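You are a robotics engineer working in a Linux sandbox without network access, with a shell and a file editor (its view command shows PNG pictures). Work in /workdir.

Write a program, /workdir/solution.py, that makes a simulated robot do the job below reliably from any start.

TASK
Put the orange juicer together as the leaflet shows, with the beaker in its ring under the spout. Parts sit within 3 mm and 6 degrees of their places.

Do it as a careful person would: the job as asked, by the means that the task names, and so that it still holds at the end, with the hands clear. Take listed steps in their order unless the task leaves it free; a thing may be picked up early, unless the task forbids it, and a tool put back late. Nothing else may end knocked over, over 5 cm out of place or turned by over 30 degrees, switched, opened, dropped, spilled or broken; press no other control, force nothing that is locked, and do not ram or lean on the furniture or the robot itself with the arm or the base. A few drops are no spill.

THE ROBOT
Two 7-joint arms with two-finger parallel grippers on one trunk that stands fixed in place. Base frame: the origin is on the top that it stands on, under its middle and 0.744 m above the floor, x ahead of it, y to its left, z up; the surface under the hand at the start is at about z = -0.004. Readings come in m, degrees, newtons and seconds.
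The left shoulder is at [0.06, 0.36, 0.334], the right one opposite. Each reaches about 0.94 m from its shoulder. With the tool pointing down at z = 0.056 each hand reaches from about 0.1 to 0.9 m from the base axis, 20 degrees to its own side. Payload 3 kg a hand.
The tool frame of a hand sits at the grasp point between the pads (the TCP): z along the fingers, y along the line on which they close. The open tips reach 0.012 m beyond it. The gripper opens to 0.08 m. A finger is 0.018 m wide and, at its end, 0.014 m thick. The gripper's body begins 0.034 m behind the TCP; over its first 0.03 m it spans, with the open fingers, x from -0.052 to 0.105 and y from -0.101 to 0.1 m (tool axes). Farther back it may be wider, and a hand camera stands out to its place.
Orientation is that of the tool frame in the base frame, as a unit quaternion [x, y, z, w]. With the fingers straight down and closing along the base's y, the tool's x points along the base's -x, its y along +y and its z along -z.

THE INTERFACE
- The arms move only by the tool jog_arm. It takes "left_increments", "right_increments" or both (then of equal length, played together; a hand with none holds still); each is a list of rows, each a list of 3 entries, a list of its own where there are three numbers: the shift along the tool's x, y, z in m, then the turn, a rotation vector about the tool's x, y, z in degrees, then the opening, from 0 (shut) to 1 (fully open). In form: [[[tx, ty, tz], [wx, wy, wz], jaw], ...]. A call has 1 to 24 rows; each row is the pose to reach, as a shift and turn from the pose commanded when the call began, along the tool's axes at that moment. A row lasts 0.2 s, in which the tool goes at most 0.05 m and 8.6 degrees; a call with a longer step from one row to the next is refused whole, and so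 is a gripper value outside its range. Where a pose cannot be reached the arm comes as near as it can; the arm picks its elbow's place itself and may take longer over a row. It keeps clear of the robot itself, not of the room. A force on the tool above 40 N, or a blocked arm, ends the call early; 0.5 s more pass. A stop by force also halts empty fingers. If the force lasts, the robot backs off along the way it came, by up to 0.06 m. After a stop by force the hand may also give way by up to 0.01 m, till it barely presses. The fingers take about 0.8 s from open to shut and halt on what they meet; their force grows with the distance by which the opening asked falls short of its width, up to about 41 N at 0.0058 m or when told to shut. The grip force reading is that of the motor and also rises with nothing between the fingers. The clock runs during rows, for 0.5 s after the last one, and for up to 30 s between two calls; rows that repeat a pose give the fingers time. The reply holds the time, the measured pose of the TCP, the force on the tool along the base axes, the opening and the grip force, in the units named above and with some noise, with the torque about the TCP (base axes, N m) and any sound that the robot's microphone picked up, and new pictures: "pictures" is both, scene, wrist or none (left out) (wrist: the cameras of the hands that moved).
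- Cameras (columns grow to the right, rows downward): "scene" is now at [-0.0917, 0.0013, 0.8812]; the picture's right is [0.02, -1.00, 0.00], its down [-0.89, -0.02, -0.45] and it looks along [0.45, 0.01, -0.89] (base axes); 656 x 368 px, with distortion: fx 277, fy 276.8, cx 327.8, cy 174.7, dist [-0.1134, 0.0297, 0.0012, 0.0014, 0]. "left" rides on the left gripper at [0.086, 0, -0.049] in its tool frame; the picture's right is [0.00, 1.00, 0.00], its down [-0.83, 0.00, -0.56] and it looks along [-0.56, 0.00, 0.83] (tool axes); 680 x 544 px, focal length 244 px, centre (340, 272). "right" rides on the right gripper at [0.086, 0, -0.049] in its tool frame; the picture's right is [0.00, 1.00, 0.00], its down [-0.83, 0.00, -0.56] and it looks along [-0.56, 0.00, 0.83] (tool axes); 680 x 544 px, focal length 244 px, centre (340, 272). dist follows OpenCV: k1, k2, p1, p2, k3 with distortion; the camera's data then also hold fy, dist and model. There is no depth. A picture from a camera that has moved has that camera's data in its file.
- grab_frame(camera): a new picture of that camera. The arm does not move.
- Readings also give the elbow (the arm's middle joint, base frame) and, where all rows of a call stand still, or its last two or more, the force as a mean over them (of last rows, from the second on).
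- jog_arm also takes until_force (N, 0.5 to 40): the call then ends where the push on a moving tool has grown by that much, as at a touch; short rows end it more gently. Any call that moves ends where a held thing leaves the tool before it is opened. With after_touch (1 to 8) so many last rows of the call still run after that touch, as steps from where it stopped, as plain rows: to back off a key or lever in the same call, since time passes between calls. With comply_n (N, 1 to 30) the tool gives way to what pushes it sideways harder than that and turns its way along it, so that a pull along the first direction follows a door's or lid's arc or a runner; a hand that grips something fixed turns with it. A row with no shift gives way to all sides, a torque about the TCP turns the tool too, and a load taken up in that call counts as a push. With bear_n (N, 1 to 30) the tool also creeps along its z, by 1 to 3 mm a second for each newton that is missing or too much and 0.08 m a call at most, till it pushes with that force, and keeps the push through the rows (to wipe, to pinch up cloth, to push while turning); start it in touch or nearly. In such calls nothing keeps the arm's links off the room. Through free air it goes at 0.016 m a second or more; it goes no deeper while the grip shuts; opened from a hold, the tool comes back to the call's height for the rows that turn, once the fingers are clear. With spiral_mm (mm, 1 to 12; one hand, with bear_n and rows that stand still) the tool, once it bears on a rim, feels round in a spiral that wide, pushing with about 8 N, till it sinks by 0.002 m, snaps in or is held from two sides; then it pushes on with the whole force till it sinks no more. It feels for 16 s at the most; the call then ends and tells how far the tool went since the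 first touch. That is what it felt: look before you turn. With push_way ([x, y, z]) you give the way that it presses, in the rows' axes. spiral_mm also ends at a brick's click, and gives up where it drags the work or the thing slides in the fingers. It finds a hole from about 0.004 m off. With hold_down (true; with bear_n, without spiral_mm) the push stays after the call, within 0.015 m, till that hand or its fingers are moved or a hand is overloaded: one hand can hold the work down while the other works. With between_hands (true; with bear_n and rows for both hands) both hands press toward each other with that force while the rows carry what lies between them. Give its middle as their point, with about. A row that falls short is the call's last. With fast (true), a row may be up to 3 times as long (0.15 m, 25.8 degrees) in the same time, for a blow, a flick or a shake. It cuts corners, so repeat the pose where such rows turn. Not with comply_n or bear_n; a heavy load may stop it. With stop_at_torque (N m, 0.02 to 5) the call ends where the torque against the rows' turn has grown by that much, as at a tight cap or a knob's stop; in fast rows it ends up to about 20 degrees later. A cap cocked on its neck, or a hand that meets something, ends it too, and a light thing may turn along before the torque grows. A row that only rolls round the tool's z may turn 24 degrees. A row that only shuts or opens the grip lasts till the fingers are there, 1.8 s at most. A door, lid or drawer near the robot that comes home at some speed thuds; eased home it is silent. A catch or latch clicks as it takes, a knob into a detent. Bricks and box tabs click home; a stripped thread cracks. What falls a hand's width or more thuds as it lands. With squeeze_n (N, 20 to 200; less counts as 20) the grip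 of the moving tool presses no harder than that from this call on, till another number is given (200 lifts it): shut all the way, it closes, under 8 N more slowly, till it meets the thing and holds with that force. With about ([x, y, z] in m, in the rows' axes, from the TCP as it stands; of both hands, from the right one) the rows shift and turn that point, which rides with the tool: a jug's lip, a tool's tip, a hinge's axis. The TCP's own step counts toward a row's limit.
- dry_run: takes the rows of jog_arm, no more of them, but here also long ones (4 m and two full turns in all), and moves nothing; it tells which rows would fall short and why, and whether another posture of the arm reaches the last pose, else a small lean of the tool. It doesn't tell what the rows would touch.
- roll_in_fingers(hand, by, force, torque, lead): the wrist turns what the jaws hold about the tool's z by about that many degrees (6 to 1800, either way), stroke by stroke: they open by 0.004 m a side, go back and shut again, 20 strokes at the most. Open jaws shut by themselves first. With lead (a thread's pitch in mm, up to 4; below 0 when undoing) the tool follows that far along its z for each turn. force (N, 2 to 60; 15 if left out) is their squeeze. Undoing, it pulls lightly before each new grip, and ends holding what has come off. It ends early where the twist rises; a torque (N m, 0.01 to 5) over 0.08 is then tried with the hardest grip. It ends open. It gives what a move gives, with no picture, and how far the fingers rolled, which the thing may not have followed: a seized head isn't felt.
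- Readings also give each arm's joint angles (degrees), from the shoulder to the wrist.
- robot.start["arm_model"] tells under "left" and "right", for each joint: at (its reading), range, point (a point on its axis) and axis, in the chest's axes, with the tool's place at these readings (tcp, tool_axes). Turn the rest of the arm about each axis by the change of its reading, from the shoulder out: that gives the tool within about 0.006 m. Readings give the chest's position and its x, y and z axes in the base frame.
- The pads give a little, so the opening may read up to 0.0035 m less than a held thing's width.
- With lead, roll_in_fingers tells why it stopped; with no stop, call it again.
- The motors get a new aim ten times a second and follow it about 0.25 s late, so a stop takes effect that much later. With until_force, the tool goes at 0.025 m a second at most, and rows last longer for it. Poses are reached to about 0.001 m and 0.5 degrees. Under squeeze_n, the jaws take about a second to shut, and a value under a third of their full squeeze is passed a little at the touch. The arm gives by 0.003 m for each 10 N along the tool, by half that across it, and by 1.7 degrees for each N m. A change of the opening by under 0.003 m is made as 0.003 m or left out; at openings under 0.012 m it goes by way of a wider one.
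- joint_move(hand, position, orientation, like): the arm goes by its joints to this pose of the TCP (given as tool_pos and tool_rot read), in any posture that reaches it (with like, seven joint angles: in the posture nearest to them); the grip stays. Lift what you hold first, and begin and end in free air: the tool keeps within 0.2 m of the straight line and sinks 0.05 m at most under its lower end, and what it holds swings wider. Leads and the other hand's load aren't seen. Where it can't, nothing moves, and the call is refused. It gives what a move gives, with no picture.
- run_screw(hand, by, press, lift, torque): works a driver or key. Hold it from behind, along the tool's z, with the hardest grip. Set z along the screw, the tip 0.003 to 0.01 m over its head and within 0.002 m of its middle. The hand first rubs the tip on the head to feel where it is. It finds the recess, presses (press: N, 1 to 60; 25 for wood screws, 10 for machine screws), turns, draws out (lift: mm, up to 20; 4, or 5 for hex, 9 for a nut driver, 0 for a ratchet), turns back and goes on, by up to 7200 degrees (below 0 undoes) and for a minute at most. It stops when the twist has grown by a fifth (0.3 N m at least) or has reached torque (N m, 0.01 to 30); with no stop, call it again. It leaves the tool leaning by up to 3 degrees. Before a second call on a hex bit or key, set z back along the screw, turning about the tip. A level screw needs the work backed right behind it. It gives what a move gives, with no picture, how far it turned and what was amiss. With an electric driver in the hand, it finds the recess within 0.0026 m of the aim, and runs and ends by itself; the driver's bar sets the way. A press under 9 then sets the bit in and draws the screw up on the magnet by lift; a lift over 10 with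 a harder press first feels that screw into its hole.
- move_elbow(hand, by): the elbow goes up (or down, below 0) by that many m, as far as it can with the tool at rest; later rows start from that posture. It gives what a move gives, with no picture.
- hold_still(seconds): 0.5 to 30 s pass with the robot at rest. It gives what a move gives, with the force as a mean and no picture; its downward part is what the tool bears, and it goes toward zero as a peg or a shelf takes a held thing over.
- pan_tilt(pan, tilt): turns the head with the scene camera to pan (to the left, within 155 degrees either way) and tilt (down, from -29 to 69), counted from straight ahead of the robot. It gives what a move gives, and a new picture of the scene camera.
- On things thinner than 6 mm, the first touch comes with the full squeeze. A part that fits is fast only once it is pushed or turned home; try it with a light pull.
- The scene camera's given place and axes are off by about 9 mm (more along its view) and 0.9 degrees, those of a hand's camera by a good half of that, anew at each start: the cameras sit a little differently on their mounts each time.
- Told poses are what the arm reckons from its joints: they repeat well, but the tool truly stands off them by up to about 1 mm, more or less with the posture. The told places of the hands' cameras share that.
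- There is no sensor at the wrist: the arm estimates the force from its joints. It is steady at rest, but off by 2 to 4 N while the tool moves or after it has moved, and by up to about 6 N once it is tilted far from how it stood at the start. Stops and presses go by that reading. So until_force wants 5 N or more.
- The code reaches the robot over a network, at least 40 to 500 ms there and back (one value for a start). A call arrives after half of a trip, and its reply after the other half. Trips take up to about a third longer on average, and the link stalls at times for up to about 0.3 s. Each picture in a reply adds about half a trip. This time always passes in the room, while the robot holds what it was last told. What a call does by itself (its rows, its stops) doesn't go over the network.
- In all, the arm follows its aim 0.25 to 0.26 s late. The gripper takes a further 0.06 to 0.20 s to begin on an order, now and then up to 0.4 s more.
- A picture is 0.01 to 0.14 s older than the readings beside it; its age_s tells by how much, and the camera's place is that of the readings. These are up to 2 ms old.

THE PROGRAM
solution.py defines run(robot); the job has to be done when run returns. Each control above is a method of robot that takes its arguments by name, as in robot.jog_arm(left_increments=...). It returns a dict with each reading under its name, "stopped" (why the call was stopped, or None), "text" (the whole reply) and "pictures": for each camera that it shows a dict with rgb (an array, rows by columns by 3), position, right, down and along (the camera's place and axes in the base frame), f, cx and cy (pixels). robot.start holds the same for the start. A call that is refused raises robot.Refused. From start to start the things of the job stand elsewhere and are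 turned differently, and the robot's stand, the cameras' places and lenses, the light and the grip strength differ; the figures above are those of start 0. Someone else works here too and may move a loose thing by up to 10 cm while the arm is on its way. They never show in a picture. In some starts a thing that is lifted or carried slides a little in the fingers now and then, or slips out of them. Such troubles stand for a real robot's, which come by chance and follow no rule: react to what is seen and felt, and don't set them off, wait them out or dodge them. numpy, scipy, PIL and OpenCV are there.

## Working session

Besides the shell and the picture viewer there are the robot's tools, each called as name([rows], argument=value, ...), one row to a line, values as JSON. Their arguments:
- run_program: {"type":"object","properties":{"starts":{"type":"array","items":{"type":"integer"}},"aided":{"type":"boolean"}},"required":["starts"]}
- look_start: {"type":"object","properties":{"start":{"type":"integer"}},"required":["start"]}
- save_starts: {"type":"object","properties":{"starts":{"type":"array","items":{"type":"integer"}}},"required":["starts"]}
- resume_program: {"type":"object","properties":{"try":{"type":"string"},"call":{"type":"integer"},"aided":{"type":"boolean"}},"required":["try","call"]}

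Start 0 reads:
time: 0.0
left_tool_pos: [0.4912, 0.2554, 0.317]
left_tool_rot: [-0.002, 1.0, -0.001, 0.0]
left_force: [0.0, 0.0, 0.0]
left_wrist_torque: [0.0, 0.0, 0.0]
left_grip_width: 0.08
left_grasp_force: 0.1
left_joint angles: [7.9, -16.9, 5.5, 139.3, 2.0, 57.6, 12.3]
left_elbow: [0.046, 0.3539, 0.6599]
right_tool_pos: [0.5727, -0.1043, 0.3488]
right_tool_rot: [0.0, 1.0, 0.0, 0.0]
right_force: [0.0, 0.0, 0.0]
right_wrist_torque: [0.0, 0.0, 0.0]
right_grip_width: 0.08
right_grasp_force: 0.1
right_joint angles: [21.1, 3.6, 5.6, 111.5, -0.4, 64.9, 26.9]
right_elbow: [0.1521, -0.3159, 0.6441]
chest position: [-0.0, -0.0, 0.334]
chest axes: [[1.0, -0.0002, 0.0], [0.0002, 1.0, 0.0], [0.0, 0.0, 1.0]]
head pan, tilt: [1.0, 63.5]
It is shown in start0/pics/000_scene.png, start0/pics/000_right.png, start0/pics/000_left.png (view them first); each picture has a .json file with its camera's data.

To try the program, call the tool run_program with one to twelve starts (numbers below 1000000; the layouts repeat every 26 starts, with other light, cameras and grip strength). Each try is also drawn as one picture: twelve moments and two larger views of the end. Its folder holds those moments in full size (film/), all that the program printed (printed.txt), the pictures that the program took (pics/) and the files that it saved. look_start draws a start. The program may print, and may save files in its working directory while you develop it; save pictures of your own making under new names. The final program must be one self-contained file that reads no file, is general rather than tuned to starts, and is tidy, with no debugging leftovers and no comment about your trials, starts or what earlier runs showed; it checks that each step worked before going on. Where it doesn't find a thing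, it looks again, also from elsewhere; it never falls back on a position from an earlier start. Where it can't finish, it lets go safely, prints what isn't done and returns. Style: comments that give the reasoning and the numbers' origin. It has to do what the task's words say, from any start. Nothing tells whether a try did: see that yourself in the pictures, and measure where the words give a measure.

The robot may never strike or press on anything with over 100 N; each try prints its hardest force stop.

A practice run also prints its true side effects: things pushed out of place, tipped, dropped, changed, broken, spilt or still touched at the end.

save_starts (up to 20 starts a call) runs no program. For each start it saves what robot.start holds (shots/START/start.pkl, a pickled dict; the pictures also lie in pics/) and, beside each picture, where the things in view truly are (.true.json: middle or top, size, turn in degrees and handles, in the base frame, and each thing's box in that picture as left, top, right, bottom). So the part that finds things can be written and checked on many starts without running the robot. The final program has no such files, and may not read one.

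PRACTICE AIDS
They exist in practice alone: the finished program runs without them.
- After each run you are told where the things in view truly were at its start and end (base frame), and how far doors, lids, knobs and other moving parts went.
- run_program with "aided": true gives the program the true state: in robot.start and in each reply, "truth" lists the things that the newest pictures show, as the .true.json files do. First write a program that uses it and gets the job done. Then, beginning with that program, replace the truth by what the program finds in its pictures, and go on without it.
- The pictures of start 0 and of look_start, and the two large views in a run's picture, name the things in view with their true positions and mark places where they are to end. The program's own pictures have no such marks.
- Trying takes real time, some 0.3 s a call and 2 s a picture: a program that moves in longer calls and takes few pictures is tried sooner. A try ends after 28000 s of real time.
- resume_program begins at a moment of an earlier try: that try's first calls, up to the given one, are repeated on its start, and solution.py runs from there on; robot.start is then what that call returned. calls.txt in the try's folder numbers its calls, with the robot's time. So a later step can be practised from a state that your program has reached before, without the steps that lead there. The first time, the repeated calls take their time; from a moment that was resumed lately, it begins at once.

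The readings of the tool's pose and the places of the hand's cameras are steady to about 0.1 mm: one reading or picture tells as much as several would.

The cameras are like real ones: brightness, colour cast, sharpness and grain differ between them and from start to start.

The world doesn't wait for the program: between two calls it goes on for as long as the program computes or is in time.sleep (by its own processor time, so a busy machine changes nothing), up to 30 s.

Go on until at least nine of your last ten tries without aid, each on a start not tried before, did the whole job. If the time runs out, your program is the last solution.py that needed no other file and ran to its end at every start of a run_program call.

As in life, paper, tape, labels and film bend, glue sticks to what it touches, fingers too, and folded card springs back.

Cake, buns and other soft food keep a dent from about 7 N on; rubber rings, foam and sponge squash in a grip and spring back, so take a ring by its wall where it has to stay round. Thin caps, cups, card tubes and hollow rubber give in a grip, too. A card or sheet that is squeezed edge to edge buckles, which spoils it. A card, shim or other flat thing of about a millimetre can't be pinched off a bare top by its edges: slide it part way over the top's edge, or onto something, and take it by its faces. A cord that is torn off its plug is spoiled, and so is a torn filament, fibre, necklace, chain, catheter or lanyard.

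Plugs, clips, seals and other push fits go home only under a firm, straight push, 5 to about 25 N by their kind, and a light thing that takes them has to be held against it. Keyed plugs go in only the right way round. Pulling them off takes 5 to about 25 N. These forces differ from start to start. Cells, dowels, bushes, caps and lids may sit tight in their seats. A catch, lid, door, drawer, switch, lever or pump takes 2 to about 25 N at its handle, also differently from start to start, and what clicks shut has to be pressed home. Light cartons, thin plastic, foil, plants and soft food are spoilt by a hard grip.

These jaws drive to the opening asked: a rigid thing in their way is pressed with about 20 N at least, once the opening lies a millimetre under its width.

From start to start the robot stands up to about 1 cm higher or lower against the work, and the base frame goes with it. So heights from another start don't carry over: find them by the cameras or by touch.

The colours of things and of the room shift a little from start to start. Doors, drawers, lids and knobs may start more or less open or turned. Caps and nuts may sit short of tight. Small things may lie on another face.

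```bash
cd /workdir; ls -laR . | head -50; cat start0/pics/*.json; nproc; free -g; python3 -c "import cv2,scipy,numpy;print(cv2.__version__,scipy.__version__,numpy.__version__)"
```

```text
.:
total 16
drwxr-xr-x  4 agent agent 4096 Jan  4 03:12 .
drwxr-xr-x 22 root  root  4096 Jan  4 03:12 ..
drwxr-xr-x  2 agent agent 4096 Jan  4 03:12 pics
drwxr-xr-x  3 agent agent 4096 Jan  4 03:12 start0

./pics:
total 8
drwxr-xr-x 2 agent agent 4096 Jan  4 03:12 .
drwxr-xr-x 4 agent agent 4096 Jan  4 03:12 ..

./start0:
total 12
drwxr-xr-x 3 agent agent 4096 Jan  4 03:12 .
drwxr-xr-x 4 agent agent 4096 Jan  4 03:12 ..
drwxr-xr-x 2 agent agent 4096 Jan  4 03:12 pics

./start0/pics:
total 1220
drwxr-xr-x 2 agent agent   4096 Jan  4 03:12 .
drwxr-xr-x 3 agent agent   4096 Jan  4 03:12 ..
-rw-r--r-- 1 agent agent    194 Jan  1  1970 000_left.json
-rw-r--r-- 1 agent agent 483454 Jan  1  1970 000_left.png
-rw-r--r-- 1 agent agent    197 Jan  1  1970 000_right.json
-rw-r--r-- 1 agent agent 399447 Jan  1  1970 000_right.png
-rw-r--r-- 1 agent agent    275 Jan  1  1970 000_scene.json
-rw-r--r-- 1 agent agent 339925 Jan  1  1970 000_scene.png
{"position": [0.4058, 0.2554, 0.3662], "right": [-0.0041, 1.0, -0.0017], "down": [0.8269, 0.0044, 0.5623], "along": [0.5623, 0.001, -0.8269], "f": 244.5, "cx": 340.0, "cy": 272.0, "age_s": 0.04}{"position": [0.486, -0.1038, 0.3966], "right": [-0.0002, 1.0, -0.0012], "down": [0.8266, 0.0009, 0.5629], "along": [0.5629, -0.0009, -0.8266], "f": 244.5, "cx": 340.0, "cy": 272.0, "age_s": 0.051}{"position": [-0.0917, 0.0013, 0.8812], "right": [0.018, -0.9998, 0.0], "down": [-0.8945, -0.0161, -0.4467], "along": [0.4466, 0.008, -0.8947], "f": 277.0, "cx": 327.8, "cy": 174.7, "fy": 276.8, "dist": [-0.1134, 0.0297, 0.0012, 0.0014, 0], "model": "radial", "age_s": 0.041}2
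               total        used        free      shared  buff/cache   available
Mem:               3           0           3           0           0           3
Swap:              0           0           0
4.12.0 1.16.1 2.3.5
```

View /workdir/start0/pics/000_scene.png

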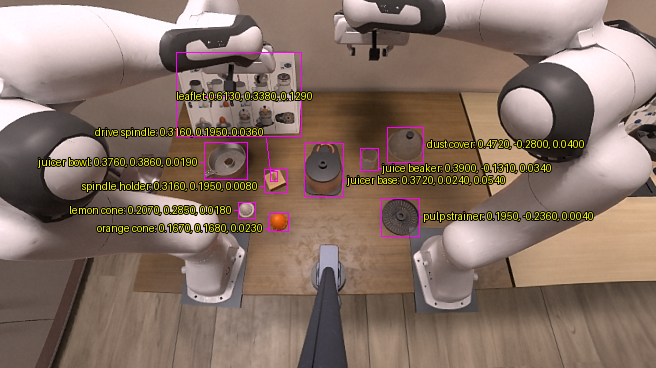

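View /workdir/start0/pics/000_right.png

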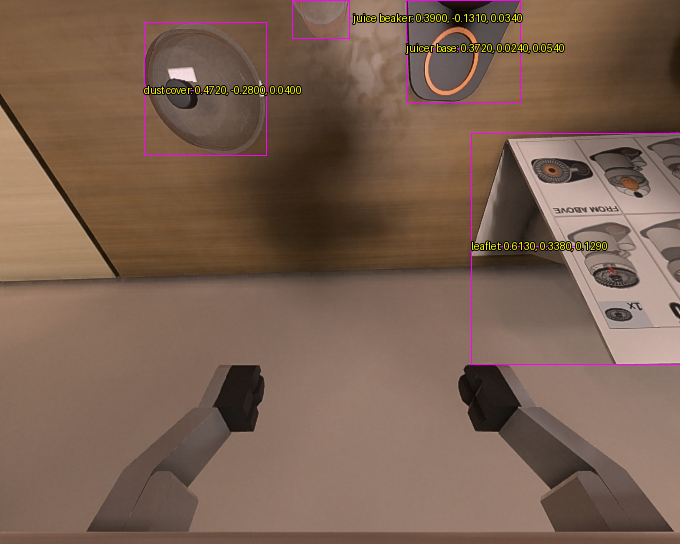

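View /workdir/start0/pics/000_left.png

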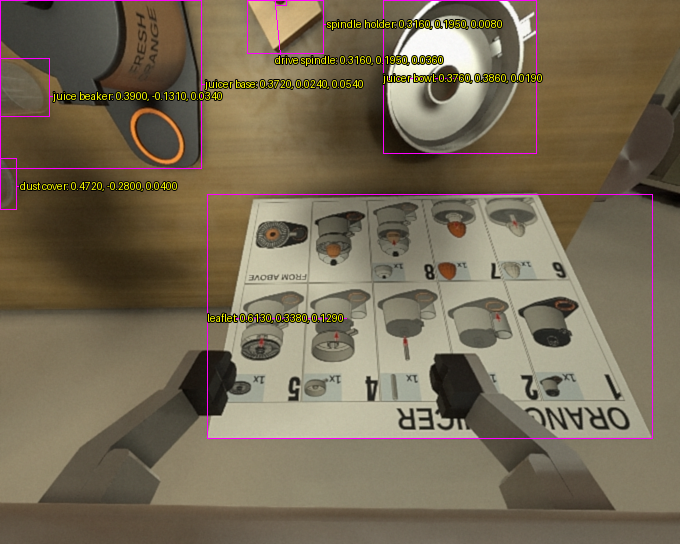

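save_starts(starts=[0,1,2,3,4,5,6,7,8,9,10,11,12])

```text
shots/0: start.pkl, pics/000_scene.true.json, pics/000_right.true.json, pics/000_left.true.json
shots/1: start.pkl, pics/000_scene.true.json, pics/000_right.true.json, pics/000_left.true.json
shots/2: start.pkl, pics/000_scene.true.json, pics/000_right.true.json, pics/000_left.true.json
shots/3: start.pkl, pics/000_scene.true.json, pics/000_right.true.json, pics/000_left.true.json
shots/4: start.pkl, pics/000_scene.true.json, pics/000_right.true.json, pics/000_left.true.json
shots/5: start.pkl, pics/000_scene.true.json, pics/000_right.true.json, pics/000_left.true.json
shots/6: start.pkl, pics/000_scene.true.json, pics/000_right.true.json, pics/000_left.true.json
shots/7: start.pkl, pics/000_scene.true.json, pics/000_right.true.json, pics/000_left.true.json
shots/8: start.pkl, pics/000_scene.true.json, pics/000_right.true.json, pics/000_left.true.json
shots/9: start.pkl, pics/000_scene.true.json, pics/000_right.true.json, pics/000_left.true.json
shots/10: start.pkl, pics/000_scene.true.json, pics/000_right.true.json, pics/000_left.true.json
shots/11: start.pkl, pics/000_scene.true.json, pics/000_right.true.json, pics/000_left.true.json
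shots/12: start.pkl, pics/000_scene.true.json, pics/000_right.true.json, pics/000_left.true.json
```

```bash
cd /workdir; ls -R shots | head -40; cat shots/0/pics/*scene.true.json
```

```text
shots:
0
1
10
11
12
2
3
4
5
6
7
8
9

shots/0:
pics
start.pkl

shots/0/pics:
000_left.json
000_left.png
000_left.true.json
000_right.json
000_right.png
000_right.true.json
000_scene.json
000_scene.png
000_scene.true.json

shots/1:
pics
start.pkl

shots/1/pics:
000_left.json
000_left.png
000_left.true.json
000_right.json
000_right.png
{"time_s": 0.0, "things": [{"name": "juicer base", "centre": [0.372, 0.024, 0.054], "size": [0.132, 0.212, 0.116], "yaw": 88.0, "tilt": 0, "foot_top_z": [-0.004, 0.112], "box": [304, 143, 343, 196]}, {"name": "juice beaker", "centre": [0.39, -0.131, 0.034], "size": [0.058, 0.057, 0.075], "yaw": 159.0, "tilt": 0, "foot_top_z": [-0.004, 0.071], "box": [360, 148, 378, 170]}, {"name": "drive spindle", "centre": [0.316, 0.195, 0.036], "size": [0.012, 0.014, 0.07], "yaw": -61.0, "tilt": 0, "foot_top_z": [0.001, 0.071], "box": [270, 171, 277, 181]}, {"name": "juicer bowl", "centre": [0.376, 0.386, 0.019], "size": [0.137, 0.168, 0.045], "yaw": -148.0, "tilt": 0, "foot_top_z": [-0.004, 0.041], "box": [204, 142, 247, 179]}, {"name": "pulp strainer", "centre": [0.195, -0.236, 0.004], "size": [0.126, 0.126, 0.016], "yaw": -36.0, "tilt": 0, "foot_top_z": [-0.004, 0.012], "box": [381, 198, 419, 236]}, {"name": "lemon cone", "centre": [0.207, 0.285, 0.018], "size": [0.054, 0.054, 0.043], "yaw": 84.0, "tilt": 0, "foot_top_z": [-0.004, 0.039], "box": [238, 202, 255, 218]}, {"name": "orange cone", "centre": [0.167, 0.168, 0.023], "size": [0.058, 0.058, 0.054], "yaw": -88.0, "tilt": 0, "foot_top_z": [-0.004, 0.05], "box": [269, 213, 288, 231]}, {"name": "dust cover", "centre":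 [0.472, -0.28, 0.04], "size": [0.138, 0.138, 0.088], "yaw": -16.0, "tilt": 0, "foot_top_z": [-0.004, 0.084], "box": [387, 127, 423, 162]}, {"name": "leaflet", "centre": [0.613, 0.338, 0.129], "size": [0.42, 0.193, 0.265], "yaw": -88.0, "tilt": 0, "foot_top_z": [-0.004, 0.261], "box": [176, 52, 301, 136]}, {"name": "spindle holder", "centre": [0.316, 0.195, 0.008], "size": [0.06, 0.06, 0.024], "yaw": -61.0, "tilt": 0, "foot_top_z": [-0.004, 0.02], "box": [264, 169, 287, 192]}]}
```

save_starts(starts=[13,14,15,16,17,18,19,20,21,22,23,24,25])

```text
shots/13: start.pkl, pics/000_scene.true.json, pics/000_right.true.json, pics/000_left.true.json
shots/14: start.pkl, pics/000_scene.true.json, pics/000_right.true.json, pics/000_left.true.json
shots/15: start.pkl, pics/000_scene.true.json, pics/000_right.true.json, pics/000_left.true.json
shots/16: start.pkl, pics/000_scene.true.json, pics/000_right.true.json, pics/000_left.true.json
shots/17: start.pkl, pics/000_scene.true.json, pics/000_right.true.json, pics/000_left.true.json
shots/18: start.pkl, pics/000_scene.true.json, pics/000_right.true.json, pics/000_left.true.json
shots/19: start.pkl, pics/000_scene.true.json, pics/000_right.true.json, pics/000_left.true.json
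shots/20: start.pkl, pics/000_scene.true.json, pics/000_right.true.json, pics/000_left.true.json
shots/21: start.pkl, pics/000_scene.true.json, pics/000_right.true.json, pics/000_left.true.json
shots/22: start.pkl, pics/000_scene.true.json, pics/000_right.true.json, pics/000_left.true.json
shots/23: start.pkl, pics/000_scene.true.json, pics/000_right.true.json, pics/000_left.true.json
shots/24: start.pkl, pics/000_scene.true.json, pics/000_right.true.json, pics/000_left.true.json
shots/25: start.pkl, pics/000_scene.true.json, pics/000_right.true.json, pics/000_left.true.json
```

```bash
cd /workdir; python3 -c "
import pickle,json
s=pickle.load(open('shots/0/start.pkl','rb'))
for k,v in s.items():
    if k=='pictures':
        for c,p in v.items(): print(c,{a:(b if a!='rgb' else b.shape) for a,b in p.items()})
    else: print(k,v)
"
python3 -c "
import cv2,numpy as np
ims=[cv2.imread(f'/workdir/shots/{i}/pics/000_scene.png') for i in range(12)]
cv2.imwrite('/tmp/m.png',np.vstack([np.hstack(ims[i*3:i*3+3]) for i in range(4)]))
"
```

```text
stopped None
text time: 0.0
left_tool_pos: [0.4912, 0.2554, 0.317]
left_tool_rot: [-0.002, 1.0, -0.001, 0.0]
left_force: [0.0, 0.0, 0.0]
left_wrist_torque: [0.0, 0.0, 0.0]
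left_grip_width: 0.08
left_grasp_force: 0.1
left_joint angles: [7.9, -16.9, 5.5, 139.3, 2.0, 57.6, 12.3]
left_elbow: [0.046, 0.3539, 0.6599]
right_tool_pos: [0.5727, -0.1043, 0.3488]
right_tool_rot: [0.0, 1.0, 0.0, 0.0]
right_force: [0.0, 0.0, 0.0]
right_wrist_torque: [0.0, 0.0, 0.0]
right_grip_width: 0.08
right_grasp_force: 0.1
right_joint angles: [21.1, 3.6, 5.6, 111.5, -0.4, 64.9, 26.9]
right_elbow: [0.1521, -0.3159, 0.6441]
chest position: [-0.0, -0.0, 0.334]
chest axes: [[1.0, -0.0002, 0.0], [0.0002, 1.0, 0.0], [0.0, 0.0, 1.0]]
head pan, tilt: [1.0, 63.5]
time 0.0
left_tool_pos [0.4912, 0.2554, 0.317]
left_tool_rot [-0.002, 1.0, -0.001, 0.0]
left_force [0.0, 0.0, 0.0]
left_wrist_torque [0.0, 0.0, 0.0]
left_grip_width 0.08
left_grasp_force 0.1
left_joint angles [7.9, -16.9, 5.5, 139.3, 2.0, 57.6, 12.3]
left_elbow [0.046, 0.3539, 0.6599]
right_tool_pos [0.5727, -0.1043, 0.3488]
right_tool_rot [0.0, 1.0, 0.0, 0.0]
right_force [0.0, 0.0, 0.0]
right_wrist_torque [0.0, 0.0, 0.0]
right_grip_width 0.08
right_grasp_force 0.1
right_joint angles [21.1, 3.6, 5.6, 111.5, -0.4, 64.9, 26.9]
right_elbow [0.1521, -0.3159, 0.6441]
chest position [-0.0, -0.0, 0.334]
chest axes [[1.0, -0.0002, 0.0], [0.0002, 1.0, 0.0], [0.0, 0.0, 1.0]]
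head pan, tilt [1.0, 63.5]
scene {'position': array([-0.0917,  0.0013,  0.8812]), 'right': array([ 0.018 , -0.9998,  0.    ]), 'down': array([-0.8945, -0.0161, -0.4467]), 'along': array([ 0.4466,  0.008 , -0.8947]), 'f': 277.0, 'cx': 327.8, 'cy': 174.7, 'fy': 276.8, 'dist': array([-0.1134,  0.0297,  0.0012,  0.0014,  0.    ]), 'model': 'radial', 'age_s': 0.041, 'rgb': (368, 656, 3)}
right {'position': array([ 0.486 , -0.1038,  0.3966]), 'right': array([-2.0e-04,  1.0e+00, -1.2e-03]), 'down': array([0.8266, 0.0009, 0.5629]), 'along': array([ 0.5629, -0.0009, -0.8266]), 'f': 244.5, 'cx': 340.0, 'cy': 272.0, 'age_s': 0.051, 'rgb': (544, 680, 3)}
left {'position': array([0.4058, 0.2554, 0.3662]), 'right': array([-0.0041,  1.    , -0.0017]), 'down': array([0.8269, 0.0044, 0.5623]), 'along': array([ 0.5623,  0.001 , -0.8269]), 'f': 244.5, 'cx': 340.0, 'cy': 272.0, 'age_s': 0.04, 'rgb': (544, 680, 3)}
arm_model {'left': {'at': [7.87, -16.93, 5.48, 139.28, 2.0, 57.59, 12.26], 'range': [[-164.0, 164.0], [-99.0, 99.0], [-164.0, 164.0], [6.0, 174.0], [-164.0, 164.0], [-33.0, 179.0], [-209.0, 119.0]], 'point': [[0.06, 0.36, 0.0], [0.06, 0.36, 0.0], [-0.0311, 0.3726, 0.3023], [0.0456, 0.354, 0.3263], [0.4052, 0.2741, 0.19], [0.4052, 0.2741, 0.19], [0.4912, 0.2556, 0.083]], 'axis': [[0.0, 0.0, -1.0], [0.1369, 0.9906, 0.0], [0.2884, -0.0399, -0.9567], [0.2268, 0.9735, 0.0278], [-0.8254, 0.177, 0.5361], [0.2087, 0.978, -0.0016], [0.0004, 0.0016, 1.0]], 'slides': [False, False, False, False, False, False, False], 'tcp': [0.4912, 0.2555, -0.017], 'tool_axes': [[-1.0, -0.0037, 0.0004], [-0.0037, 1.0, -0.0016], [-0.0004, -0.0016, -1.0]]}, 'right': {'at': [21.08, 3.64, 5.58, 111.5, -0.44, 64.89, 26.86], 'range': [[-164.0, 164.0], [-99.0, 99.0], [-164.0, 164.0], [6.0, 174.0], [-164.0, 164.0],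 [-33.0, 179.0], [-209.0, 119.0]], 'point': [[0.06, -0.36, 0.0], [0.06, -0.36, 0.0], [0.0787, -0.3528, 0.3154], [0.1523, -0.3158, 0.3102], [0.4941, -0.1437, 0.2218], [0.4941, -0.1437, 0.2218], [0.5726, -0.1041, 0.1148]], 'axis': [[0.0, 0.0, 1.0], [-0.3597, 0.9331, 0.0], [0.0592, 0.0228, 0.998], [-0.4485, 0.8938, 0.0062], [0.8081, 0.4084, -0.4246], [-0.4514, 0.8923, -0.0008], [0.0002, -0.0008, -1.0]], 'slides': [False, False, False, False, False, False, False], 'tcp': [0.5727, -0.1041, 0.0148], 'tool_axes': [[-1.0, 0.0005, -0.0002], [0.0005, 1.0, -0.0008], [0.0002, -0.0008, -1.0]]}}
```

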